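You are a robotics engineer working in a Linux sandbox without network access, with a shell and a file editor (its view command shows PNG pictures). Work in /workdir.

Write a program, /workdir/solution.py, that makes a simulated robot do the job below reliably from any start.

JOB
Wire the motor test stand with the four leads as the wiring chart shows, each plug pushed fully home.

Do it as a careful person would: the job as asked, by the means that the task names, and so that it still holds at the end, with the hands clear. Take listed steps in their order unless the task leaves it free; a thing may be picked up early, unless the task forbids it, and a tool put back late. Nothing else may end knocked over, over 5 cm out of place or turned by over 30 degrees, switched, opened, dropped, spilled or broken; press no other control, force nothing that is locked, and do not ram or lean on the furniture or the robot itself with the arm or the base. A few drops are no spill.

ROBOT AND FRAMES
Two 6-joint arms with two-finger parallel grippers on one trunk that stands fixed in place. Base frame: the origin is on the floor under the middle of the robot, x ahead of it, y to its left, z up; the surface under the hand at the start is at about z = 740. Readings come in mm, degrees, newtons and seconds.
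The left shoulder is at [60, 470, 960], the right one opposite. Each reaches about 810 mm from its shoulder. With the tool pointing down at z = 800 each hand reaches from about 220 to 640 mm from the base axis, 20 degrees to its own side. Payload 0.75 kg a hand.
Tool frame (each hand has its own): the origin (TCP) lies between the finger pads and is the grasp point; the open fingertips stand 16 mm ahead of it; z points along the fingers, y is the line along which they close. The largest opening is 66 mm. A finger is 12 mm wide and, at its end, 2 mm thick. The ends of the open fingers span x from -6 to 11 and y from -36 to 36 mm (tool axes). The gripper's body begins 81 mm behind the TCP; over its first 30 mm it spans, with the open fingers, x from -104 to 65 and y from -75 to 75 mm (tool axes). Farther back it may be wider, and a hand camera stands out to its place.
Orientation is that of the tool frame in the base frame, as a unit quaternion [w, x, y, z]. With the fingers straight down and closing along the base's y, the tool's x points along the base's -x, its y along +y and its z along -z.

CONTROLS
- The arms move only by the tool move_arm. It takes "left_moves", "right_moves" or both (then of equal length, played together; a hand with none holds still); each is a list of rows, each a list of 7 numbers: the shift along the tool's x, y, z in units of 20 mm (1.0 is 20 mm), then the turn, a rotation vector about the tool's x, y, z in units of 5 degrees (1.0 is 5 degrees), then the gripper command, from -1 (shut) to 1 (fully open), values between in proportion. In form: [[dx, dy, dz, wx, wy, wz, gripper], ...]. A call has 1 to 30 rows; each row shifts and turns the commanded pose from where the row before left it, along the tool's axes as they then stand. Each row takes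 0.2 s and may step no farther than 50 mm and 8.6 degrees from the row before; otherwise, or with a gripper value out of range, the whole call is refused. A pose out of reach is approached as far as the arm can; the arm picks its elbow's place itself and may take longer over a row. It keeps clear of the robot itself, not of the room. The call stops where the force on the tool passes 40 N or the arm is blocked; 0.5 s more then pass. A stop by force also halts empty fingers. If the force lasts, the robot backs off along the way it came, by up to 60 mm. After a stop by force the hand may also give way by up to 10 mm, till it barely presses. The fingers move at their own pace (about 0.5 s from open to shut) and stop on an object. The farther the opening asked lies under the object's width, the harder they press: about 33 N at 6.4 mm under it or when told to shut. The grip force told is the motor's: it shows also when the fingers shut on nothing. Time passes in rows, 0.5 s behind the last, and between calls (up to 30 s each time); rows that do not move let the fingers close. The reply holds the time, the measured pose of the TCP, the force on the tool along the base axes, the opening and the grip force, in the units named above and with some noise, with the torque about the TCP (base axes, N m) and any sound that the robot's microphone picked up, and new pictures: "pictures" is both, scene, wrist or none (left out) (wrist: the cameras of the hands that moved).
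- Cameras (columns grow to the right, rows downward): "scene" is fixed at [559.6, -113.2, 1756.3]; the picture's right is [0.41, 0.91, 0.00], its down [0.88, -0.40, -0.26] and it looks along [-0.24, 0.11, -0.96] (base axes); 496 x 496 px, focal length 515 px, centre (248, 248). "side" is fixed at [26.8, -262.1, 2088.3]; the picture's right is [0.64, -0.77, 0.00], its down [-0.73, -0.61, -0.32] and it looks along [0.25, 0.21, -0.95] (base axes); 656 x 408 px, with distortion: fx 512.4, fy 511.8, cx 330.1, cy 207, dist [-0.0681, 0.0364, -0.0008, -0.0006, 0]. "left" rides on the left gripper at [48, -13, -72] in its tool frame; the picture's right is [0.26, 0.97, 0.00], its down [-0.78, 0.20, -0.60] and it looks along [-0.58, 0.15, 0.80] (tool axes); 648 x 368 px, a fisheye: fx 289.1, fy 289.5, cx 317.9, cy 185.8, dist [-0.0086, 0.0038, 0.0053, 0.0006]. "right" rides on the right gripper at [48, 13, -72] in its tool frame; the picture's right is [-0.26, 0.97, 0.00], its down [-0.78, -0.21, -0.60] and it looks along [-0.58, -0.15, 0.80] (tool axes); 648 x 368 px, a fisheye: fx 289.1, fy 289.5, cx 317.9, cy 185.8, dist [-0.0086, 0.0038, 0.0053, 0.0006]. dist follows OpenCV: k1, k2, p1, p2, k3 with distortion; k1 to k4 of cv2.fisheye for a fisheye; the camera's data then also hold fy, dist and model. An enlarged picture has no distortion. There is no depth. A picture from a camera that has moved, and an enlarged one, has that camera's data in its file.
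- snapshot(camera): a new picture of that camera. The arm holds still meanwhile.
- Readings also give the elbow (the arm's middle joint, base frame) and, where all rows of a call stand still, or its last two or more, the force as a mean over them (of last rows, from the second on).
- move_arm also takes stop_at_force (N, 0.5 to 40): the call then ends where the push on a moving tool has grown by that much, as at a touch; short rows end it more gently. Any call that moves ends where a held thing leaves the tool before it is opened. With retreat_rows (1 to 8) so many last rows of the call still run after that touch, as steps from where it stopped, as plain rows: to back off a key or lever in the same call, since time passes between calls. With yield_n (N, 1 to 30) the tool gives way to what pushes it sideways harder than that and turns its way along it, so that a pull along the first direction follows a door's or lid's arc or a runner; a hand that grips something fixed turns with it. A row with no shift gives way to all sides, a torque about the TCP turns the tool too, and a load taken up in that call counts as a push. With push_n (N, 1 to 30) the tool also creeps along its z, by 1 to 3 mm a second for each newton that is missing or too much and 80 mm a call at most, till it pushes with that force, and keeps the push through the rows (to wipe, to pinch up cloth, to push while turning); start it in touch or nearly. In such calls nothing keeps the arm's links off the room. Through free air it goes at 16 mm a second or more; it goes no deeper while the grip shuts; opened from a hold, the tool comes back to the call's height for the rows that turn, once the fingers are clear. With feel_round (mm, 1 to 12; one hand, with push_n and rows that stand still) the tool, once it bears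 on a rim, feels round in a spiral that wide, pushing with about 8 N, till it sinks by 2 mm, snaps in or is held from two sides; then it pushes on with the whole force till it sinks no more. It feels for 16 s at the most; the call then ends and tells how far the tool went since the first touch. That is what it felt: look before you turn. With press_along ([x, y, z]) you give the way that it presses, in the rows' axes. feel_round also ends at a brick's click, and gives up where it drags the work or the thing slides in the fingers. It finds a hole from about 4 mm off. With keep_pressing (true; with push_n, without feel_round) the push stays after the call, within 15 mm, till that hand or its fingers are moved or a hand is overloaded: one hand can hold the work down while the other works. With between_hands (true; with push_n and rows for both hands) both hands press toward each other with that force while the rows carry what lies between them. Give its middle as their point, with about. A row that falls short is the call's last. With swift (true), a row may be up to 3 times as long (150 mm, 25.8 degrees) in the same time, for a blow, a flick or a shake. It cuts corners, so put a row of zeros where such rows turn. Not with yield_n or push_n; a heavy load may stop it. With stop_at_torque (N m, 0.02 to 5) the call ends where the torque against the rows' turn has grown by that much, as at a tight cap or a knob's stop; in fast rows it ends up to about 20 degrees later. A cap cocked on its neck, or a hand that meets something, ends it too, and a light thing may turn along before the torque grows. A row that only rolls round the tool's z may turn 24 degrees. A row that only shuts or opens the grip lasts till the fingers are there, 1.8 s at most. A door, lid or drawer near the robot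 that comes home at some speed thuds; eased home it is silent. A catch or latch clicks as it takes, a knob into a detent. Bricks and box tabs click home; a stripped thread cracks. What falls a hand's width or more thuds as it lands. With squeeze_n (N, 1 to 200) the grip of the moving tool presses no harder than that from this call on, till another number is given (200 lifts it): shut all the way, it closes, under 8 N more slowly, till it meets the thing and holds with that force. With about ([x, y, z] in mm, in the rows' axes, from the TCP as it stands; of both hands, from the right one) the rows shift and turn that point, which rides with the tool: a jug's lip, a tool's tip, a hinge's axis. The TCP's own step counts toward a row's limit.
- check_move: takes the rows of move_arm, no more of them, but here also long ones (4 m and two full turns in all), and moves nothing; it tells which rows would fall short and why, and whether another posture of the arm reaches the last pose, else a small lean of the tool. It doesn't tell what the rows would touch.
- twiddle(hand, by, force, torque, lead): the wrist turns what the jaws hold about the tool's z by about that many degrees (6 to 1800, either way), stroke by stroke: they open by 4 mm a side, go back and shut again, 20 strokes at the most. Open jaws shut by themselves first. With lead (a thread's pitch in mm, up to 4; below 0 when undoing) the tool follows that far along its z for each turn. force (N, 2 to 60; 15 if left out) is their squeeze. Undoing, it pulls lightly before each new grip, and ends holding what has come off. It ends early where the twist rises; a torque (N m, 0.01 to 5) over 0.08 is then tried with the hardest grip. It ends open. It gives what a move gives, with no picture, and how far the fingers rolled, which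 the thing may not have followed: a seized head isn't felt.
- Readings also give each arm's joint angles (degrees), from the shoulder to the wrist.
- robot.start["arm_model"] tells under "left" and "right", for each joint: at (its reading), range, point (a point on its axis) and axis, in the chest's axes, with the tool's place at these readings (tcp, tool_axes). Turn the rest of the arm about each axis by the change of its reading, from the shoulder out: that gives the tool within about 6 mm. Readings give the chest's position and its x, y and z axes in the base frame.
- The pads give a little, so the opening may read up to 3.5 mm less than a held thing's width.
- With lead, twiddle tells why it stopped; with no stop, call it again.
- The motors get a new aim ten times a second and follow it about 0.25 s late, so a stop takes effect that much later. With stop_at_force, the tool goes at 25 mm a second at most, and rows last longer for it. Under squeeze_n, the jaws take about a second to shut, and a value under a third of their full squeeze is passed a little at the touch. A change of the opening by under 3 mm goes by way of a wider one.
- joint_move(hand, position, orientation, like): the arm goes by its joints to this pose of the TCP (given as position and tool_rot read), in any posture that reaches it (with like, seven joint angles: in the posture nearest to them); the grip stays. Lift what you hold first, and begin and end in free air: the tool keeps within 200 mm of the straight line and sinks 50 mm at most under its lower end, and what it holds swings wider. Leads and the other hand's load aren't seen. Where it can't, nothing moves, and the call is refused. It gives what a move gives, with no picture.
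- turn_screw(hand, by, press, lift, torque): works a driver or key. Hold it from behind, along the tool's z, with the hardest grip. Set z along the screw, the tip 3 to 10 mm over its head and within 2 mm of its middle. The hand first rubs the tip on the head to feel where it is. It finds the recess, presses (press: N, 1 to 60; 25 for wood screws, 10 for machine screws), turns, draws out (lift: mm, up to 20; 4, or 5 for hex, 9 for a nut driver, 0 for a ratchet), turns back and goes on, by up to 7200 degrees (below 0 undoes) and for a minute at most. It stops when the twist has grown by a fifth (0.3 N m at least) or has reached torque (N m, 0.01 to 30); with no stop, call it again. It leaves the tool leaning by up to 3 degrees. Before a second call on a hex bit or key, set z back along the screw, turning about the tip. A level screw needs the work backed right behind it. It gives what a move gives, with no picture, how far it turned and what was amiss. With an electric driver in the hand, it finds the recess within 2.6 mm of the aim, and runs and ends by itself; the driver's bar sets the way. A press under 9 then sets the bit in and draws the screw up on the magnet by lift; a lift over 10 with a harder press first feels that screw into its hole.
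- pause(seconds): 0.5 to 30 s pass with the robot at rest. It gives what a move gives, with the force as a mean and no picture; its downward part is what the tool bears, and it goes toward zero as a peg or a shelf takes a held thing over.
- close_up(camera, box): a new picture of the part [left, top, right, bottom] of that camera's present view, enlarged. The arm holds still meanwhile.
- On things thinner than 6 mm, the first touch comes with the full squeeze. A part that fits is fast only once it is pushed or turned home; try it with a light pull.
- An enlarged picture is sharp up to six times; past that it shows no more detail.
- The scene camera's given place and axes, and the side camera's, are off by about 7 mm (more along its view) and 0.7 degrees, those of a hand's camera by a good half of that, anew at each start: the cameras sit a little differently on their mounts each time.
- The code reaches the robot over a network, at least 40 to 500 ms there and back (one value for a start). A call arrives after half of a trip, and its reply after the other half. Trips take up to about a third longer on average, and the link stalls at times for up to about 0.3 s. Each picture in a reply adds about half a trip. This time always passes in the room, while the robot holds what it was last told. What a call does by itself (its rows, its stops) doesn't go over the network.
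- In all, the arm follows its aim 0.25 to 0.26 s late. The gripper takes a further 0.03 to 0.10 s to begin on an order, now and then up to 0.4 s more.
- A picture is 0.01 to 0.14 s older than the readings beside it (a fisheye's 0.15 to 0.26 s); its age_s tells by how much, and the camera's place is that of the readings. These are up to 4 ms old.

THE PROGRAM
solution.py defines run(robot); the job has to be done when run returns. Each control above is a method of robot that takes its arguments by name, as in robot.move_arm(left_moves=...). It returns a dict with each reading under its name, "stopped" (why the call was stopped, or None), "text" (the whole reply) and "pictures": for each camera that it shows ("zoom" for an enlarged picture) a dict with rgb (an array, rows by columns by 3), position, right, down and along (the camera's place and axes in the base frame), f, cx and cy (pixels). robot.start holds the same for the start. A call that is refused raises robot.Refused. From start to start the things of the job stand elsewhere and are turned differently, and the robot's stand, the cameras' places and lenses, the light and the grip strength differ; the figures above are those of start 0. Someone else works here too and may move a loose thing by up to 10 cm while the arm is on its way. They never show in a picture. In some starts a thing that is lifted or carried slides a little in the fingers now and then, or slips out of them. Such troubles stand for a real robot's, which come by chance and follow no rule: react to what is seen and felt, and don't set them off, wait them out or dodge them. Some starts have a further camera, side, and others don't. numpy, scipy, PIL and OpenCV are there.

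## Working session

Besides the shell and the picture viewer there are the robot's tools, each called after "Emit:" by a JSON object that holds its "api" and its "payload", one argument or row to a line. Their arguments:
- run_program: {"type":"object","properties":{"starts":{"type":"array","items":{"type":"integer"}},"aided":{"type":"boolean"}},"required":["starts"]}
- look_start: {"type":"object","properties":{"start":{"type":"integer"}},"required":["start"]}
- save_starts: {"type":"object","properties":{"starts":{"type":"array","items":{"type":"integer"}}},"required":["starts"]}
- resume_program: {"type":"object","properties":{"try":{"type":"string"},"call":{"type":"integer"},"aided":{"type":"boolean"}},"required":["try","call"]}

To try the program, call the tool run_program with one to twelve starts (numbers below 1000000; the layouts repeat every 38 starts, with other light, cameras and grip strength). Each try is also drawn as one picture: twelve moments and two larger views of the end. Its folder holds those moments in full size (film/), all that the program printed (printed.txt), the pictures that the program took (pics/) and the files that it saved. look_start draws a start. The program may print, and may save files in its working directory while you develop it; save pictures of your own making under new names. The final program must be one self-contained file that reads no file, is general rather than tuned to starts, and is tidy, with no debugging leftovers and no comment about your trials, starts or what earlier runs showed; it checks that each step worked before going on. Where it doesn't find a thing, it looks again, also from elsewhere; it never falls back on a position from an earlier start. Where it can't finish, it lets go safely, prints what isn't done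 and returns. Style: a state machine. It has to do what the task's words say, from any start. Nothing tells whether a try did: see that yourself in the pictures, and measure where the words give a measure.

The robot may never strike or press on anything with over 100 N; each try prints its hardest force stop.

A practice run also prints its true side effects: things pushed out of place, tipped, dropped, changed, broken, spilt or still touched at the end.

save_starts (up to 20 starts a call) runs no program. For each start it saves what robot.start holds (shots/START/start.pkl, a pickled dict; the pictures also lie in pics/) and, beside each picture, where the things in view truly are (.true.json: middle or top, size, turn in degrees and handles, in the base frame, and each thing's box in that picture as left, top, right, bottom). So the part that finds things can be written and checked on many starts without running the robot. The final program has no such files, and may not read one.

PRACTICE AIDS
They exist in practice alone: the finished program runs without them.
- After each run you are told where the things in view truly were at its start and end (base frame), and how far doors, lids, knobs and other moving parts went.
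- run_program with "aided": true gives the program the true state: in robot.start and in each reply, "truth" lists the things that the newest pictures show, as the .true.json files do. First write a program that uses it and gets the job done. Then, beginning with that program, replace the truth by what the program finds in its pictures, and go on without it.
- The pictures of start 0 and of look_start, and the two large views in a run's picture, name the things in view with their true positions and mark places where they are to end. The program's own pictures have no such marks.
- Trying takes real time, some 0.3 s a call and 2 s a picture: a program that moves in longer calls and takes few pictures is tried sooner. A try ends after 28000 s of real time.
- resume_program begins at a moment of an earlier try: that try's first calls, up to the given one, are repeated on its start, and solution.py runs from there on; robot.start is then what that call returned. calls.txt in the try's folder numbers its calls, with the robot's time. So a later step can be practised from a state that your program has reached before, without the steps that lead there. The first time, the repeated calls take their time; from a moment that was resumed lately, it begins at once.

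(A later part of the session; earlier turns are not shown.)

```bash
cd /workdir; cat parts/p6_plan.py; cat parts/p5_arm.py
```

```text
# ---------------------------------------------------------------------------- planning

ROBOT_PLATE = np.array([(-300, -700, TABLE), (170, 700, 835)])
PLUG_IN_SOCKET = np.array([(-48, -11, -11), (0, 11, 11)])
BOOT_STATION = -42


def gap_to(box, points):
    """How near any of the points comes to a box (its two corners); below 0 inside it."""
    beyond = np.maximum(box[0] - points, points - box[1])
    return (norm(np.maximum(beyond, 0), axis=1) + np.minimum(beyond.max(axis=1), 0)).min()


@dataclass(eq=False)
class Socket:
    """A socket, with what has been tried to get its plug in: the grips that failed, the places it has lain."""
    device: str
    colour: str
    frame: np.ndarray
    home: bool = False
    tries: int = 0
    failed: list = field(default_factory=list)
    places: list = field(default_factory=list)

    @property
    def on_device(self):
        return pose(DEVICES[self.device].sockets[self.colour] * Y)


class Stand:
    """The devices' poses and their sockets."""

    def __init__(self, devices):
        self.devices = devices
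        self.sockets = [Socket(name, colour, frame @ pose(y * Y)) for name, frame in devices.items() for colour, y in DEVICES[name].sockets.items()]
        self.obstacles = [(np.eye(4), ROBOT_PLATE)] + [(inv(frame), box) for name, frame in devices.items() for box in DEVICES[name].boxes]
        self.front = min(frame[0, 3] for frame in devices.values())

    def pair(self, colour):
        """A lead's two sockets, from right to left."""
        return sorted((socket for socket in self.sockets if socket.colour == colour), key=lambda socket: socket.frame[1, 3])

    def holder(self, plug):
        """The socket that this plug sticks in, or None."""
        for socket in self.pair(plug.colour):
            local = inv(socket.frame) @ plug.frame
            if np.all(np.abs(local[:3, 3] + 4 * X) < (13, 9, 12)) and local[0, 0] > 0.95:
                return socket
        return None

    def screens(self):
        devices = [(DEVICES[name].solid, frame, 4) for name, frame in self.devices.items()]
        return devices + [(PLUGS[socket.colour].body, socket.frame, 5) for socket in self.sockets if socket.home]

    def clearance(self, tool, opening):
        """The gap between a hand in this pose and the devices, the plugs in them or the robot's plate."""
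        points = place(tool, hand_points(opening))
        plugs = [(inv(socket.frame), PLUG_IN_SOCKET) for socket in self.sockets if socket.home and abs(socket.frame[1, 3] - tool[1, 3]) < 100]
        return min(gap_to(box, place(back, points)) for back, box in self.obstacles + plugs)


class Surroundings:
    """The other leads beside a plug, on top of it and hanging over it, in the plug's own axes."""

    def __init__(self, plug, stand):
        picture, (width, height), screens = plug.picture, plug.size, stand.screens()
        others = [colour for colour in PLUGS if colour != plug.colour]
        leads = np.max([picture.masks[colour] for colour in others], axis=0)
        bodies = np.max([picture.thick_masks[colour] for colour in others], axis=0)
        self.ground = corners(np.arange(-66, 10, 2), np.arange(-35, 36, 2), [4 - height / 2])
        points = place(plug.frame, self.ground)
        seen = picture.shows(points) & ~picture.hidden(points, [*screens, *picture.fingers(2), *PLUGS[plug.colour].screens(plug.fit.frame, 1.5)[:3]])
        self.leads, self.bodies = (seen & (picture.values(mask, points) > 0.6) for mask in (leads, bodies))
        self.top = corners(np.arange(-31, -2, 2), np.arange(4 - width / 2, width / 2 - 3, 2), [height / 2])
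        self.covering = picture.values(leads, place(plug.frame, self.top)) > 0.6
        self.covered = bool(self.covering.mean() > 0.04)
        plugged = [picture.masks[colour] for colour in others if any(socket.home for socket in stand.pair(colour))]
        self.hanging = np.zeros(len(points), bool)
        for mask, up in itertools.product(plugged, (14, 22, 30)):
            self.hanging |= picture.shows(points + up * Z) & (picture.values(mask, points + up * Z) > 0.6)

    def hindrance(self, station, opening, raised):
        """How much other leads are in the way of fingers that come down at this station."""
        along, aside = self.ground[:, 0] - station, np.abs(self.ground[:, 1]) - opening / 2
        under_tips, beside = (np.abs(along + 1) < 9) & (aside < 4), (np.abs(along + 2) < 14) & (aside < 11)
        cable, hanging, body = (4 * (each & under_tips).sum() for each in (self.leads, self.hanging, self.bodies))
        cover = (self.covering & (np.abs(self.top[:, 0] - station) < 11)).mean()
        return (min(cable / 100, 1) + (0 if raised else min(cable / 5, 6)) + min(hanging / 20, 12)
                + min(body / 5, 14) + (self.bodies & beside).sum() / 15 + min(100 * cover, 14) + 3 * self.covered)


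@dataclass
class Grip:
    """A way to take a plug: to plug it in (direct), or else only to lay it down in a better place.

    The fingers close at the station along the plug, with their tips past its axis by depth.
    """
    plug: Plug
    socket: Socket
    hand: Hand
    tilt: float
    opening: float
    station: float = MIDDLE[0]
    depth: float = 4.0
    roll: float = 0.0
    yaw: float = 0.0
    direct: bool = True
    covered: bool = False
    hindrance: float = 0.0
    cost: float = 0.0

    def tool(self, frame, up=0.0):
        """The hand's pose at a plug in this pose, drawn back by up."""
        return frame @ pose(self.station * X, self.roll * X) @ tool_pose((up - self.depth) * Z, self.yaw, self.tilt) @ pose(-FINGERTIP * Z)

    def held(self):
        """The plug's pose in the hand; the fingers roll the body square, but not the round boot."""
        return inv(self.tool(pose(turn=-self.roll * (self.station != BOOT_STATION) * X)))


def pose_cost(stand, hand, tool, opening, margin):
    """What it costs that a pose is near an obstacle or the end of the arm's reach, and its joint angles.

    The robot keeps a hand off its plate by its own reckoning, and as if the fingers were wide open.
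    """
    spare = hand.chain.spare_reach(tool)
    gap = stand.clearance(tool, opening) if spare > 8 else 0
    joints = hand.chain.posture(tool) if gap > 2 else None
    off_plate = 0 if joints is None else gap_to(ROBOT_PLATE, place(hand.as_read(joints), hand_points(FULL_OPENING)))
    if off_plate < 4:
        return np.inf, None
    return 0.6 * max(0, margin - min(gap, off_plate - 2)) + 0.1 * max(0, 30 - spare), joints


def grip_cost(stand, grip, frame):
    """What it costs to take a plug in this pose with this grip and, if it is direct, to plug it in."""
    cost, joints = pose_cost(stand, grip.hand, grip.tool(frame), grip.opening, 12)
    if joints is None or pose_cost(stand, grip.hand, grip.tool(frame, 45), grip.opening, 0)[1] is None:
        return np.inf
    cost *= 1 + len(grip.socket.failed)
    if not grip.direct:
        return cost
    more, later = pose_cost(stand, grip.hand, grip.socket.frame @ inv(grip.held()), grip.plug.size[0], 8)
    return np.inf if later is None or abs(later[5] - joints[5]) > 150 else cost + more


def fingertip_depth(size, station, opening, roll, tilt, height):
    """How far past a plug's axis the fingertips get when the lowest is this high, and how much they then grip."""
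    sine, cosine = np.sin(np.radians(abs(roll))), np.cos(np.radians(roll))
    depth = (size[1] / 2 - height - (opening / 2 + 1.6) * sine) / cosine - 5 * np.sin(np.radians(abs(tilt)))
    return depth, depth - (0 if station == BOOT_STATION else size[0] / 2 * sine - (size[1] / 2 - 2.5) * cosine)


def grips_on_table(plug, socket, hands, around):
    """All grips worth thinking of, with what they cost before reach and clearance are looked at."""
    kinds = [(False, (-17, -26, -8, BOOT_STATION), (0, 20, -20, 35), (0, 180), (0, 10, 18, 26, 34))]
    if not plug.on_side and len(socket.failed) < 3:
        kinds.append((True, (-17, -22, -13, -26), (20, 15, 10, 27, 34), [0], (0, 7, 14, 21)))
    for direct, stations, tilts, yaws, rolls in kinds:
        for station, slack, raised in itertools.product(stations, (14, 8), (False, True)):
            opening = slack + (9 if station == BOOT_STATION else plug.size[0])
            hindrance = around.hindrance(station, opening, raised)
            base = (0 if direct else 7) + hindrance + 0.6 * raised + 0.5 * (slack < 10) + 0.1 * abs(station + 17)
            base += sum(each.station == station and each.direct == direct for each in socket.failed) ** 2 * 0.4
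            for tilt, yaw, roll in itertools.product(tilts, yaws, {side * roll for roll in rolls for side in (-1, 1)}):
                depth, bite = fingertip_depth(plug.size, station, opening, roll, tilt, 6.5 if raised else 2 if direct else 1)
                cost = base + 0.06 * abs(tilt - 20 * direct) + (0.15 if direct else 0.05) * abs(roll) + yaw / 180 + 0.4 * max(0, 6 - bite)
                if bite > 1.2:
                    for hand in hands:
                        yield Grip(plug, socket, hand, tilt, opening, station, min(depth, 8), roll, yaw, direct, around.covered, hindrance, cost)


def best_grip(stand, hands, plug, socket):
    """The cheapest grip that works, or None."""
    if stand.holder(plug):
        grips = [Grip(plug, socket, hand, tilt, plug.size[0] + 14, cost=0.06 * abs(tilt - 20)) for hand in hands for tilt in (15, 20, 27, 34)]
    else:
        grips = grips_on_table(plug, socket, hands, Surroundings(plug, stand))
    best, lowest = None, np.inf
    for grip in sorted(grips, key=lambda each: each.cost):
        if grip.cost >= lowest:
            break
        grip.cost += grip_cost(stand, grip, plug.frame)
        if grip.cost < lowest:
            best, lowest = grip, grip.cost
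    return best


def resting_place(stand, hands, grip, held, leads):
    """Where the hand can lay down the plug that it holds, so that it can then be taken and plugged in.

    A plug that lay on its side is put down past its tipping point, so that it comes to lie flat.
    """
    hand, now, socket = grip.hand, grip.hand.tool @ held, grip.socket
    other = next(each for each in stand.pair(socket.colour) if each is not socket)
    footprint = corners(np.arange(-50, 11, 6), np.arange(-24, 25, 6), [0])
    level, places = TABLE + grip.plug.size[1] / 2, []
    for x, y, turn in itertools.product(np.arange(290, stand.front - 90, 25), now[1, 3] + np.arange(-200, 201, 25), range(-90, 91, 30)):
        frame = pose([x, y, level], (heading(now) + turn) * Z)
        boots = [norm(place(each, -46 * X) - place(other.frame, -46 * X)) for each in (frame, now)]
        if abs(y) < 470 and not (other.home and boots[0] > boots[1] + 5):
            crowding = (leads.query(place(frame, footprint)[:, :2], distance_upper_bound=5)[0] < 5).mean()
            used = sum(max(0, 1 - norm(frame[:2, 3] - each[:2]) / 50) for each in socket.places)
            places.append((20 * crowding + 3 * used + 0.012 * norm(frame[:2, 3] - now[:2, 3]) + 0.01 * (abs(turn) + abs(heading(frame))), frame))
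    reachable = []
    for (_, frame), roll in itertools.product(sorted(places, key=lambda each: each[0]), (-50, 50) if grip.plug.on_side else [0]):
        rolled = frame @ pose(turn=roll * X)
        cost, joints = pose_cost(stand, hand, rolled @ inv(held), grip.plug.size[0] + 14, 20)
        if cost > 1 or abs(joints[5] - hand.joints[5]) > 150 or (rolled @ inv(held))[2, 2] > -0.55:
            continue
        if any(grip_cost(stand, Grip(grip.plug, socket, each, tilt, 36), frame) < 2.5 for each in hands for tilt in (20, 30)):
            return rolled
        reachable.append(rolled)
    return min(reachable, key=lambda frame: norm(frame[:2, 3] - socket.frame[:2, 3]) + abs(heading(frame)), default=None)
# ---------------------------------------------------------------------------- arms

DOWN = pose(turn=180 * Y)


def reading_pose(reply, side):
    w, x, y, z = reply[f"{side}_tool_rot"]
    return pose(reply[f"{side}_position"], Rotation.from_quat([x, y, z, w]).as_rotvec(degrees=True))


def camera_pose(data):
    axes = np.array([data["right"], data["down"], data["along"]]).T
    return pose(data["position"], Rotation.from_matrix(axes).as_rotvec(degrees=True))


def tool_pose(position, yaw=0.0, tilt=0.0):
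    """A hand that points down, leaning its fingers by tilt toward the direction yaw."""
    return pose(position, yaw * Z) @ pose(turn=-tilt * Y) @ DOWN


def view_pose(centre, distance, yaw, tilt):
    """A hand whose camera sees this point just clear of the fingertips."""
    return tool_pose(centre, yaw, tilt) @ pose([0.22 * distance - 48, 0, 72 - distance])


def between(start, end, step, turn_step):
    """The poses along the straight way from start to end, without the first."""
    shift, turn = end[:3, 3] - start[:3, 3], turn_of(inv(start) @ end)
    count = int(max(1, np.ceil(norm(shift) / step), np.ceil(norm(turn) / turn_step)))
    return [moved(start @ pose(turn=turn * k / count), shift * k / count) for k in range(1, count + 1)]


class Chain:
    """An arm's six joints, and the way from their angles to the tool's pose and back."""

    USED = [0, 1, 3, 4, 5, 6]

    def __init__(self, start, side):
        model, chest = start["arm_model"][side], np.array(start["chest position"])
        self.home, self.limits = np.array(model["at"])[self.USED], np.array(model["range"])[self.USED]
        self.points, self.axes = np.array(model["point"])[self.USED] + chest, unit(np.array(model["axis"])[self.USED])
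        self.tool = pose(model["tcp"] + chest, Rotation.from_matrix(np.array(model["tool_axes"]).T).as_rotvec(degrees=True))
        self.shoulder, elbow, _, wrist = self.points[1:5]
        self.wrist, self.length = place(inv(self.tool), wrist), norm(elbow - self.shoulder) + norm(wrist - elbow)

    def forward(self, joints):
        """The tool's pose, and how it changes with each joint."""
        turns = Rotation.from_rotvec(self.axes * (joints - self.home)[:, None], degrees=True).as_matrix()
        frame, axes, points = np.eye(4), np.empty((6, 3)), np.empty((6, 3))
        for k, (turn, point) in enumerate(zip(turns, self.points)):
            axes[k], points[k] = frame[:3, :3] @ self.axes[k], frame[:3, :3] @ point + frame[:3, 3]
            frame[:3, :3] = frame[:3, :3] @ turn
            frame[:3, 3] = points[k] - frame[:3, :3] @ point
        frame = frame @ self.tool
        return frame, np.r_[np.radians(np.cross(axes, frame[:3, 3] - points)).T, axes.T]

    def solve(self, target, joints):
        """The joint angles near these that give the pose, or None."""
        for _ in range(25):
            frame, rates = self.forward(joints)
            error = np.r_[target[:3, 3] - frame[:3, 3], turn_of(target @ inv(frame))]
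            if np.abs(error).max() < 0.01:
                return joints
            step = np.linalg.solve(rates.T @ rates + 1e-3 * np.eye(6), rates.T @ error)
            joints = joints + step * min(1, 20 / np.abs(step).max())
        return None

    def spare_reach(self, target):
        """How much farther the wrist could go from the shoulder."""
        return self.length - norm(place(target, self.wrist) - self.shoulder)

    def bearing(self, point):
        x, y, _ = point - self.shoulder
        return np.degrees(np.arctan2(y, x))

    def posture(self, target):
        """Joint angles for this pose, with the elbow up and well within all limits, or None."""
        if self.spare_reach(target) < 6:
            return None
        swing = self.bearing(place(target, self.wrist)) - self.bearing(self.points[4])
        twist = heading(target) - heading(self.tool) - swing
        joints = self.solve(target, self.home + np.array([swing, 0, 0, 0, 0, wrapped(twist)]) * self.axes[:, 2].round())
        if joints is None:
            return None
        joints = wrapped(joints)
        return joints if np.all(np.abs(joints - self.limits.mean(axis=1)) < np.ptp(self.limits, axis=1) / 2 - 8) else None

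    def drawn_in(self, target):
        """The pose, brought toward the shoulder as far as needed to be in easy reach."""
        inward = unit((self.shoulder - place(target, self.wrist)) * (1, 1, 0))
        for _ in range(3):
            target = moved(target, inward * max(0, 10 - self.spare_reach(target)))
        return target

    def dead_band(self, joints):
        """How far friction lets each joint trail its command; it grows as the arm reaches out."""
        lever = np.degrees(abs(self.forward(joints)[1][2, 1]))
        return np.array([0.0005 * lever, 0.00135 * lever, 0.33, 0.03, 0.03, 0.1])


class Hand:
    """One arm with its gripper and camera. Its joints and poses are the readings, corrected by the offsets."""

    STIFFNESS = np.radians([70, 265, 220, 35, 60, 10])
    """Newton metres for each degree that a joint's command leads it."""

    def __init__(self, robot, side):
        self.robot, self.side, self.sign = robot, side, 1 if side == "left" else -1
        self.chain, self.lens = Chain(robot.start, side), robot.start["pictures"][side]
        self.mount = self.given_mount = inv(reading_pose(robot.start, side)) @ camera_pose(self.lens)
        self.offsets, self.friction_lead, self.grip, self.white = np.zeros(6), np.zeros(6), 1.0, np.full(3, 170.0)
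        self.read(robot.start)
        self.command, self.command_known = self.joints, True

    def correct(self, offsets):
        self.command, self.offsets = self.command + offsets - self.offsets, offsets
        self.read(self.reply)

    def read(self, reply):
        self.reply, self.opening = reply, reply[f"{self.side}_gripper_width"]
        self.force = np.array(reply[f"{self.side}_contact_force"])
        self.locate(reading_pose(reply, self.side))

    def locate(self, tool_as_read):
        angles = np.array(self.reply[f"{self.side}_joint angles"])[Chain.USED]
        solved = self.chain.solve(tool_as_read, angles)
        self.joints = (angles if solved is None else solved) + self.offsets
        self.tool = self.chain.forward(self.joints)[0]

    def as_read(self, joints):
        """The tool's pose at these joint angles, as the robot reckons it."""
        return self.chain.forward(joints - self.offsets)[0]

    def send(self, commands):
        """Steps the command through these joint angles. False if the move was stopped or fell short."""
        poses = [self.as_read(joints) for joints in (self.command, *commands)]
        poses = poses[:1] + [each for start, end in zip(poses, poses[1:]) for each in between(start, end, 48, 8.3)]
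        steps = [inv(start) @ end for start, end in zip(poses, poses[1:])]
        rows = [[*(step[:3, 3] / 20).tolist(), *(turn_of(step) / 5).tolist(), self.grip] for step in steps]
        for first in range(0, len(rows), 30):
            self.read(self.robot.move_arm(**{f"{self.side}_moves": rows[first:first + 30]}))
            note(self, len(rows))  # dev
            if self.reply["stopped"] or "out of reach" in self.reply["text"]:
                self.command, self.command_known, self.friction_lead = self.joints, False, np.zeros(6)
                return False
        self.command = commands[-1]
        return True

    def restate_command(self):
        """Rows are steps from the last command; after a move that ended early, this makes it known again."""
        tool, like = self.as_read(self.command), np.insert(self.command - self.offsets, 2, 0)
        orientation = np.roll(Rotation.from_matrix(tool[:3, :3]).as_quat(), 1)
        with contextlib.suppress(self.robot.Refused):
            self.read(self.robot.joint_move(hand=self.side, position=tool[:3, 3].tolist(), orientation=orientation.tolist(), like=like.tolist()))
            self.command_known = not self.reply["stopped"]
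            note(self, "restated")  # dev

    def follow(self, path):
        """Takes the arm through these joint angles, leading each joint by its sag and its dead band."""
        joints, sag, commands = self.joints, self.command - self.joints - self.friction_lead, []
        for goal in path:
            change = goal - joints
            self.friction_lead = np.where(np.abs(change) > 0.03, self.chain.dead_band(goal) * np.sign(change), self.friction_lead)
            rates = self.chain.forward(joints + change / 2)[1]
            count = max(norm(rates[:3] @ change) / 40, norm(rates[3:] @ change) / 7, np.abs(change).max() / 8)
            commands += list(np.linspace(joints, goal, int(count) + 2)[1:] + self.friction_lead + sag)
            joints = goal
        self.wanted = self.chain.forward(joints)[0]  # dev
        return bool(commands) and self.send(commands)

    def move(self, *targets):
        """Goes through these poses in straight lines."""
        waypoints = [each for start, end in zip((self.tool, *targets), targets) for each in between(start, end, 24, 6)]
        return self.follow([joints for joints in map(self.chain.posture, waypoints) if joints is not None])

    def ease(self, target):
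        """Goes slowly to a pose nearby, and lets the arm settle there."""
        return self.move(*between(self.tool, target, 5, 2), target, target)

    def swing(self, target):
        """Goes by the joints to a pose in free air, or as near to it as the arm reaches."""
        if not self.command_known:
            self.restate_command()
        joints = self.chain.posture(self.chain.drawn_in(target))
        return joints is not None and self.follow([joints])

    def lead_toward(self, direction):
        """By how much each joint's command has to lead it for the tool to go this way in free air."""
        sag = self.command - self.joints - self.friction_lead
        change = np.linalg.lstsq(self.chain.forward(self.joints)[1], np.r_[direction, 0, 0, 0], rcond=None)[0]
        self.friction_lead = self.chain.dead_band(self.joints) * np.clip(change / 0.02, -1, 1)
        return sag + self.friction_lead

    def press(self, target, lead, force, point):
        """Aims at a pose nearby, and presses with this force at this point.

        The joints differ in stiffness, so each one's command leads by what its share of the force
        needs, on top of the lead that it had in free air.
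        """
        joints, rates = self.chain.solve(target, self.joints), self.chain.forward(self.joints)[1]
        if joints is None:
            return False
        torques = (np.degrees(rates[:3].T @ force) + rates[3:].T @ np.cross(point - self.tool[:3, 3], force)) / 1000
        self.wanted = target  # dev
        command = joints + lead + torques / self.STIFFNESS
        return self.send([(self.command + command) / 2, command, command, command])

    def set_opening(self, opening):
        """Sets the opening that the fingers take during the next move."""
        self.grip = float(2 * opening / FULL_OPENING - 1)

    def open_to(self, opening):
        self.set_opening(opening)
        return self.send([self.command])

    def look(self, centre, radius):
        """An enlarged picture of what lies within the radius of this point."""
        rim = place(inv(self.tool @ self.mount), centre) + np.c_[outline_of([2 * radius], 12), np.zeros(12)]
        angle = np.arctan2(norm(rim[:, :2], axis=1), rim[:, 2])
        pixels = unit(rim[:, :2]) * angle[:, None] * self.lens["f"] + (self.lens["cx"], self.lens["cy"])
        size = np.array(self.lens["rgb"].shape[1::-1])
        box = [*np.clip(pixels.min(axis=0), 0, size - 40), *np.clip(pixels.max(axis=0), 40, size)]
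        reply = self.robot.close_up(camera=self.side, box=[int(each) for each in box])
        data = reply["pictures"]["zoom"]
        "heard" in reply["text"] and log("NOTE in close_up", reply["text"][-80:].replace("\n", " "))  # dev
        self.locate(camera_pose(data) @ inv(self.given_mount))
        picture = Picture(data, self.tool, self.mount, self.opening, self.white)
        keep(self, data, picture)  # dev
        return picture

    def find_fingers(self):
        """Finds where the camera truly sits on the hand, from the outline of the open fingers."""
        picture = self.look(place(self.tool, 5 * Z), 55)
        fits = [fit_edges(picture, finger_edges, start, picture.tool, picture.camera, [5, 5, 5, 0.4, 0.4, 0.4], [16, 9, 5, 4])
                for start in match_outline(picture, finger_edges, picture.tool, 110)]
        fit = max(fits, key=Fit.share, default=None)
        show(picture, fit, "fingers")  # dev
        if fit is None or fit.share() < 0.6:
            return False
        self.mount = inv(fit.frame) @ picture.camera
        return True
```

```bash
cd /workdir; cat parts/p1_geometry.py parts/p2_models.py parts/p4_find.py; cat parts/dev.py
```

```text
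"""Wires the motor test stand: four leads, eight plugs, each pushed fully home.

The arms' readings are only roughly true, so all fine work is guided by the hand cameras: edge
models of the fingers, plugs and devices are fitted to enlarged pictures. Lengths are in mm and
angles in degrees; a pose is a 4 x 4 matrix.
"""
import contextlib
import itertools
from dataclasses import dataclass, field
from functools import cached_property, lru_cache, partial

import cv2
import numpy as np
from scipy.optimize import least_squares
from scipy.spatial import ConvexHull, KDTree
from scipy.spatial.transform import Rotation

# ---------------------------------------------------------------------------- geometry

X, Y, Z = np.eye(3)
inv = np.linalg.inv
norm = np.linalg.norm


def pose(shift=(0, 0, 0), turn=(0, 0, 0)):
    """The pose with this origin and this rotation vector."""
    result = np.eye(4)
    result[:3, :3] = cv2.Rodrigues(np.radians(np.array(turn, float)))[0]
    result[:3, 3] = shift
    return result


def turn_of(frame):
    return Rotation.from_matrix(frame[:3, :3]).as_rotvec(degrees=True)


def heading(frame):
    """The direction of a pose's x axis, seen from above."""
    return np.degrees(np.arctan2(frame[1, 0], frame[0, 0]))


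def place(frame, points):
    return np.asarray(points, float) @ frame[:3, :3].T + frame[:3, 3]


def moved(frame, shift):
    """The pose, shifted along the base's axes."""
    return pose(shift) @ frame


def unit(vectors):
    return vectors / np.maximum(norm(vectors, axis=-1, keepdims=True), 1e-9)


def wrapped(angle):
    return (angle + 180) % 360 - 180


def corners(*spans):
    return np.array(list(itertools.product(*spans)), float)


class Solid:
    """A convex body, with its faces' planes and its edges."""

    def __init__(self, points):
        self.points = np.array(points, float)
        hull = ConvexHull(self.points)
        self.planes = np.unique(hull.equations.round(5), axis=0)
        edges = [(np.intersect1d(hull.simplices[i], hull.simplices[j]), (i, j))
                 for i, others in enumerate(hull.neighbors) for j in others
                 if i < j and hull.equations[i, :3] @ hull.equations[j, :3] < 0.9995]
        self.edges = self.points[np.array([ends for ends, _ in edges])]
        self.edge_faces = hull.equations[np.array([faces for _, faces in edges]), :3]

    def hides(self, eye, points, margin=0.0):
        """Which points lie behind the body, grown by the margin, as seen from the eye."""
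        start = self.planes[:, :3] @ eye + self.planes[:, 3] - margin
        rate = (points - eye) @ self.planes[:, :3].T
        crossing = -start / np.where(np.abs(rate) < 1e-9, 1e-9, rate)
        enters = np.where(rate < 0, crossing, 0).max(axis=1)
        leaves = np.where(rate >= 0, crossing, 1).min(axis=1)
        return np.maximum(enters, 0) < np.minimum(leaves, 1)

    def seen_edges(self, eye):
        """The edges on the outline (the body lies on the side of edge x sight line), and the creases."""
        sight = self.edges[:, 0] - eye
        facing = (np.einsum("efk,ek->ef", self.edge_faces, sight) < 0).sum(axis=1)
        outline = self.edges[facing == 1].copy()
        side = np.cross(outline[:, 1] - outline[:, 0], outline[:, 0] - eye)
        wrong = np.einsum("ek,ek->e", side, self.points.mean(axis=0) - outline[:, 0]) < 0
        outline[wrong] = outline[wrong, ::-1]
        return outline, self.edges[facing == 2]


def octagon(width, height, chamfer):
    y, z = width / 2, height / 2
    quarter = [(y, z - chamfer), (y - chamfer, z)]
    return np.array([(a * p, b * q) for a, b in corners((-1, 1), (-1, 1)) for p, q in quarter])


def outline_of(size, sides=24):
    """A circle (one number: its diameter) or a rectangle (two numbers), counterclockwise."""
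    if len(size) == 2:
        return np.array([(1, 1), (-1, 1), (-1, -1), (1, -1)]) * np.array(size) / 2
    angles = np.arange(sides) * 2 * np.pi / sides
    return np.c_[np.cos(angles), np.sin(angles)] * size[0] / 2


def loft(*sections):
    """The convex body through these (x, cross-section) pairs."""
    return Solid(np.concatenate([np.c_[np.full(len(shape), x), shape] for x, shape in sections]))


def loop(points):
    """The edges of a closed polygon."""
    return np.stack([points, np.roll(points, -1, axis=0)], axis=1)

# ---------------------------------------------------------------------------- what the things look like

BRIGHT, DARK, EITHER, RIM, CREASE = range(5)
"""Kinds of edge: brighter or darker inside, of unknown contrast, and a plug's outline or crease."""

TABLE = 740.0
FINGERTIP = 16.0
FULL_OPENING = 66.0


def finger_section(side, back):
    """A finger's corners this far behind its tip: far inner, near inner, near outer, far outer."""
    far, near, inner, outer = -5 - 0.36 * back, 5 + 0.189 * back, 0.099 * back - 0.11, 0.453 * back + 1.56
    return np.array([(x, side * y, FINGERTIP - back) for x, y in ((far, inner), (near, inner), (near, outer), (far, outer))])


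FINGERS = {side: Solid(np.r_[finger_section(side, 0), finger_section(side, 70)]) for side in (-1, 1)}


@lru_cache(maxsize=64)
def hand_points(opening):
    """Points on the outside of a hand: its fingers, their rail, the camera and the housing."""
    fingers = [(max(x, -29), side * (opening / 2 + min(abs(y), 25)), z)
               for side in (-1, 1) for back in range(0, 89, 8) for x, y, z in finger_section(side, back)[2:]]
    rail = corners((-20, 20), np.linspace(-76, 76, 9), (-72, -100))
    return np.r_[fingers, rail, corners((40, 70), (-30, 30), (-62, -100)), corners((-110, -65), (-27, 27), (-92, -135))]


def finger_edges(picture, frame, reach):
    """The outline of both fingers' ends, as the hand's camera sees it."""
    edges = []
    for side in (-1, 1):
        tip, root = (finger_section(side, back) + side * Y * picture.opening / 2 for back in (0, 35))
        path = np.array([root[0], tip[0], tip[1], tip[2], root[2]])[::-side]
        edges.append(loop(path)[:-1])
    return [(np.concatenate(edges), DARK, [])]


class PlugShape:
    """A plug. Its origin is the middle of the body's shoulder, and x points along the metal tip.

    Pushed home, its origin lies home_depth behind the device's face.
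    """

    BODY, BOOT = 34.0, 12.0

    def __init__(self, width, height, tip, tip_length, boot, home_depth):
        self.width, self.height, self.tip_size, self.tip_length = width, height, np.array(tip, float), tip_length
        self.home_depth = home_depth
        end, middle = octagon(width - 5, height - 5, 1.7), octagon(width, height, 2.5)
        self.body = loft((0, end), (-2.5, middle), (2.5 - self.BODY, middle), (-self.BODY, end))
        self.tip = loft((0, outline_of(tip)), (tip_length, outline_of(tip)))
        self.boot = loft((-self.BODY, outline_of(boot[:1])), (-self.BODY - self.BOOT, outline_of(boot[1:])))
        self.cable = loft((-self.BODY - self.BOOT, outline_of([7])), (-self.BODY - self.BOOT - 25, outline_of([12])))

    def screens(self, frame, margin):
        return [(solid, frame, margin) for solid in (self.body, self.tip, self.boot, self.cable)]

    def edges(self, picture, frame, reach, screens=()):
        eye, screens = place(inv(frame), picture.eye), [*screens, *picture.fingers(0.7)]
        outline, creases = self.body.seen_edges(eye)
        before_body = [(self.boot, frame, 0.4), (self.tip, frame, 0.2), (self.cable, frame, 0), *screens]
        groups = [(outline, RIM, before_body)]
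        if reach < 17:
            groups.append((self.tip.seen_edges(eye)[0], EITHER, [(self.body, frame, 0.3), *screens]))
            groups.append((self.boot.seen_edges(eye)[0], DARK, [(self.body, frame, -0.3), (self.cable, frame, 0), *screens]))
        if reach < 10:
            groups.append((creases, CREASE, before_body))
        return groups


PLUGS = {
    "orange": PlugShape(21, 21, [12], 11, [11, 7.5], 0.4),
    "yellow": PlugShape(16, 16, [7], 11, [9.5, 5.7], 0.35),
    "green": PlugShape(23, 14, [14, 5], 10, [10, 6.5], 0.6),
    "grey": PlugShape(21, 17, [12, 8], 10.5, [9.7, 6], 0.65),
}


class DeviceShape:
    """A device. Its origin is the middle of its face at the sockets' height, and x points inward."""

    SOCKET_HEIGHT, TOP = 36.0, 30.4

    def __init__(self, width, name_width, sockets, paint, front_labels):
        self.width, self.sockets, self.paint = width, sockets, np.array(paint)
        self.painted = corners([20.5], np.linspace(6 - width / 2, width / 2 - 6, 20), [self.TOP])
        self.boxes = [np.array([(front, -width / 2, -self.SOCKET_HEIGHT), (120, width / 2, top)]) for front, top in ((0, self.TOP), (48, 88))]
        self.solid = Solid(corners(*self.boxes[0].T))
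        half = width / 2 - 4
        self.foot = np.array([[(0, -half, -33), (0, half, -33)]])
        self.groups = [(self.on_face(PLUGS[colour].tip_size + 0.95, y, 0), DARK) for colour, y in sockets.items()]
        self.groups += [(np.concatenate([self.on_face([46, 10], y, 21.1) for y in sockets.values()]), front_labels)]
        labels = [self.on_top([10.1, 46], 11.25, y) for y in sockets.values()] + [self.on_top([15.1, name_width], 32.3, 0)]
        self.groups += [(np.concatenate(labels), BRIGHT)]
        self.groups += [(np.array([[(x, -half, z), (x, half, z)] for x, z in ((0, 27.25), (2.9, self.TOP))]), EITHER)]

    @staticmethod
    def on_face(size, y, z):
        shape = outline_of(size, 16)[::-1] + (y, z)
        return loop(np.c_[np.zeros(len(shape)), shape])

    def on_top(self, size, x, y):
        return loop(np.c_[outline_of(size) + (x, y), np.full(4, self.TOP)])

    def edges(self, picture, frame, reach, screens=()):
        screens = [*screens, *picture.fingers(1.0)]
        groups = self.groups + [(self.foot, DARK)] * (reach > 10)
        return [(edges, kind, screens) for edges, kind in groups]


DEVICES = {
    "servo drive": DeviceShape(254, 120, {"orange": -90, "yellow": -30, "green": 30, "grey": 90}, (0.32, 0.33, 0.39), BRIGHT),
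    "motor block": DeviceShape(200, 120, {"green": -60, "yellow": 0, "orange": 60}, (0.8, 0.84, 0.94), EITHER),
    "jog box": DeviceShape(90, 76, {"grey": 0}, (1.0, 0.88, 0.33), EITHER),
}
# ---------------------------------------------------------------------------- finding things

MIDDLE = -PlugShape.BODY / 2 * X
SOCKET_LEVEL = TABLE + DeviceShape.SOCKET_HEIGHT


def fit_device(picture, name, expected, radius, screens=()):
    """Fits a device that lies within the radius of the expected pose."""
    model, spread = partial(DEVICES[name].edges, screens=screens), [20 + radius / 5] * 3 + [4] * 3
    starts = match_outline(picture, model, expected, radius * picture.scale_at(expected[:3, 3])) if radius else []
    return max((fit_edges(picture, model, start, expected, picture.tool, spread, [16, 9, 6, 4]) for start in starts or [expected]), key=Fit.gain)


def has_paint(picture, name, frame):
    """Whether the colour on top, judged against the table's, is this device's rather than another's."""
    points = place(frame, DEVICES[name].painted)
    points = points[picture.shows(points) & ~picture.hidden(points, picture.fingers(3))]
    if len(points) < 5:
        return False
    seen = (np.median(picture.values(picture.rgb, points), axis=0) + 1) / picture.white
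    return name == min(DEVICES, key=lambda each: norm(np.log(seen / DEVICES[each].paint)))


def fit_plug(picture, colour, start, spread=(20, 20, 20, 7, 7, 15)):
    """Fits a plug that lies within a few millimetres of this pose."""
    reach = int(np.clip(4.5 * picture.scale_at(start[:3, 3]), 10, 40))
    reaches = [reach] + [each for each in (25, 16, 9, 5) if each < reach]
    return fit_edges(picture, PLUGS[colour].edges, start, start, start @ pose(MIDDLE), spread, reaches, picture.masks[colour])


def likeness(picture, colour, frame):
    """How much the picture shows a plug in this pose (up to 1): a coloured body, a black boot, a cable."""
    shape, mask, scale = PLUGS[colour], picture.masks[colour], picture.scale_at(frame[:3, 3])
    outline = shape.body.seen_edges(place(inv(frame), picture.eye))[0]
    marks = marks_of(picture, frame, [(outline, RIM, [(shape.boot, frame, 0.4), (shape.tip, frame, 0.2), *picture.fingers(3)])], 2 * scale)
    if len(marks.points) < 10:
        return 0.0
    rim = sample(mask, marks.pixels[:, None] + np.array([-3.5, -1.5, 1.5, 4])[:, None] * scale * marks.inward[:, None]).mean(axis=0)
    boot = picture.values(picture.masks["black"], place(frame, corners((-38, -41, -44), (-1, 1), [1]))).mean()
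    cable = picture.values(mask, place(frame, corners((-50, -54), (-3, 0, 3), [-1]))).reshape(2, 3).max(axis=1).mean()
    return float(rim @ (-1, -1, 1, 1) / 2 * (0.6 + 0.25 * boot + 0.15 * cable) * min(1, len(marks.points) / 36))


@dataclass(eq=False)
class Plug:
    """A plug as a picture shows it."""
    colour: str
    fit: Fit
    picture: Picture
    close: bool = False

    @cached_property
    def likeness(self):
        return likeness(self.picture, self.colour, self.fit.frame)

    def quality(self):
        return self.likeness + 0.5 * self.fit.share()

    @property
    def middle(self):
        return place(self.fit.frame, MIDDLE)

    @property
    def on_side(self):
        return bool(self.fit.frame[2, 1] > self.fit.frame[2, 2])

    @property
    def size(self):
        """Its width and its height, as it lies."""
        return (PLUGS[self.colour].width, PLUGS[self.colour].height)[::-1 if self.on_side else 1]

    @cached_property
    def frame(self):
        """Its pose with z up; level, unless it is seen from close by to lie aslant."""
        frame = self.fit.frame @ pose(turn=-90 * self.on_side * X)
        if self.close and frame[2, 2] < np.cos(np.radians(5)):
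            return frame
        return pose(self.middle, heading(frame) * Z) @ pose(-MIDDLE)


def thick_spots(picture, colour, screens):
    """The points on the table where a patch of a lead's colour has about the size of a plug."""
    _, _, sizes, centres = cv2.connectedComponentsWithStats(picture.thick_masks[colour])
    points = picture.at_height(centres[1:], TABLE + PLUGS[colour].height / 2)
    return [point for point, area, hidden in zip(points, sizes[1:, -1], picture.hidden(points, screens))
            if not hidden and 130 < area / picture.scale_at(point) ** 2 < 2200]


def plug_at(picture, colour, point):
    """The plug whose body shows at this point, whichever way it points."""
    rating, sight = partial(likeness, picture, colour), unit(point - picture.eye)
    starts = sorted((pose(point, yaw * Z) @ pose(-MIDDLE) for yaw in range(0, 360, 15)), key=rating)[-3:]
    starts = [max((moved(frame @ pose(along * X), farther * sight) for along in (-6, -3, 0, 3, 6) for farther in (-30, -15, 0, 8)), key=rating)
              for frame in starts]
    return max((Plug(colour, fit_plug(picture, colour, start), picture) for start in starts), key=Plug.quality)


def plug_near(picture, colour, expected, radius, screens):
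    """The plug that a close picture shows within the radius of the expected pose, or None."""
    shape, middle = PLUGS[colour], place(expected, MIDDLE)
    found = [Plug(colour, fit_plug(picture, colour, expected), picture)]
    if found[0].quality() < 1.2:
        found += [plug_at(picture, colour, point) for point in thick_spots(picture, colour, screens) if norm((point - middle)[:2]) < radius]
    best = max(found, key=Plug.quality)
    if shape.width > shape.height:
        rolled = best.fit.frame @ pose(turn=(-90 if best.on_side else 90) * X)
        best = max(best, Plug(colour, fit_plug(picture, colour, rolled), picture), key=lambda each: each.fit.share() - 0.08 * each.on_side)
    best.close = True
    show(picture, best.fit, f"{colour} {best.likeness:.2f}{' on side' * int(best.on_side)}")  # dev
    return best if best.likeness > 0.35 and best.fit.share() > 0.3 else None


def fit_held(picture, colour, held):
    """Fits the plug between the fingers, where it may have slid or tipped."""
    frame, spread = picture.tool @ held, (10, 3, 10, 4, 15, 4)
    fit = fit_plug(picture, colour, frame, spread)
    if fit.share() > 0.65:
        return fit
    starts = [frame @ pose(MIDDLE + (along, 0, up), pitch * Y) @ pose(-MIDDLE) for along in (-5, 0, 5) for up in (-4, 2) for pitch in (-20, 0, 20)]
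    return max(fit, *(fit_plug(picture, colour, start, spread) for start in starts), key=Fit.gain)
import pickle, time, os
np.set_printoptions(precision=2, suppress=True, linewidth=170)
LOG, MOVES, SHOWN = [], [], [0]
import builtins
_out=open('log.txt','w',buffering=1)
def log(*a): builtins.print(*a,file=_out)
def keep(hand, data, picture):
    picture.index = len(LOG)
    LOG.append(dict(jpg=cv2.imencode('.jpg', data['rgb'],[cv2.IMWRITE_JPEG_QUALITY,97,cv2.IMWRITE_JPEG_SAMPLING_FACTOR,cv2.IMWRITE_JPEG_SAMPLING_FACTOR_444])[1], f=data['f'], cx=data['cx'], cy=data['cy'], tool=picture.tool, mount=hand.mount, w=hand.opening, white=hand.white, side=hand.side, q=hand.joints, t=hand.reply['clock'], fits=[]))
CAP=[900]
class Cap(BaseException): pass
def note(hand, n):
    r = hand.reply
    err = hand.tool[:3, 3] - hand.wanted[:3, 3] if hasattr(hand, 'wanted') else 0
    MOVES.append(dict(side=hand.side, q=hand.joints, F=hand.force, M=np.array(r[hand.side + '_torque']), t=r['clock'], text=r['text'], tag=getattr(hand,'tag',None)))
    extra = [l[:170] for l in r['text'].split('\n') if not l.startswith(('left_', 'right_', 'clock', 'chest', 'stop')) and 'joints allow' not in l]
    log(f"   {r['clock']:.1f} {hand.side[0]} at", hand.tool[:3, 3].round(1), n, 'err', np.round(err,1), 'F', hand.force, 'w', hand.opening, 'g', r[hand.side + '_grip_force'], 'STOP '+r['stopped'][:90] if r['stopped'] else '', extra or '')
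    if r['clock'] > CAP[0]: raise Cap
def show(picture, fits, tag):
    fits = fits if isinstance(fits, list) else [fits]
    im = (255 * (picture.rgb[..., ::-1] / 255) ** .8).astype(np.uint8).copy()
    for fit in fits:
        if fit is None: continue
        LOG[picture.index]['fits'].append((tag, fit.frame, fit.share()))
        for p, c in zip(fit.marks.pixels, fit.confirmed):
            cv2.circle(im, (int(p[0] * 16), int(p[1] * 16)), 20, (0, 255, 0) if c > .5 else (0, 0, 255), -1, cv2.LINE_AA, 4)
        if tag not in ('survey',): log(f'  [{picture.index}] {tag}: share {fit.share():.2f} n {len(fit.confirmed)} cost {fit.cost:.1f}', fit.frame[:3, 3].round(1), 'hd %.1f' % heading(fit.frame), turn_of(pose(turn=-heading(fit.frame) * Z) @ fit.frame)[:2].round(1))
    os.makedirs('o', exist_ok=True); cv2.imwrite(f'o/{picture.index:03d}_{tag.replace(" ", "_")}.jpg', im)
def log_plans(job, best):
    for (plug,socket),g in job.plans.items():
        log('  PLAN' if g is not None and g is best else '  plan', plug.colour, plug.middle.round(), '->', socket.device[:5], f't{socket.tries}f{len(socket.failed)}', 'none' if g is None else f'{g.hand.side} {"direct" if g.direct else "SHIFT"} st {g.station} op {g.opening} dep {g.depth:.1f} roll {g.roll} tilt {g.tilt} yaw {g.yaw} hind {g.hindrance:.1f} cost {g.cost:.1f} post {job.postponement(g):.1f} {"close" if plug.close else ""}')
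def save():
    pickle.dump((LOG, MOVES), open('log.pkl', 'wb'))
```

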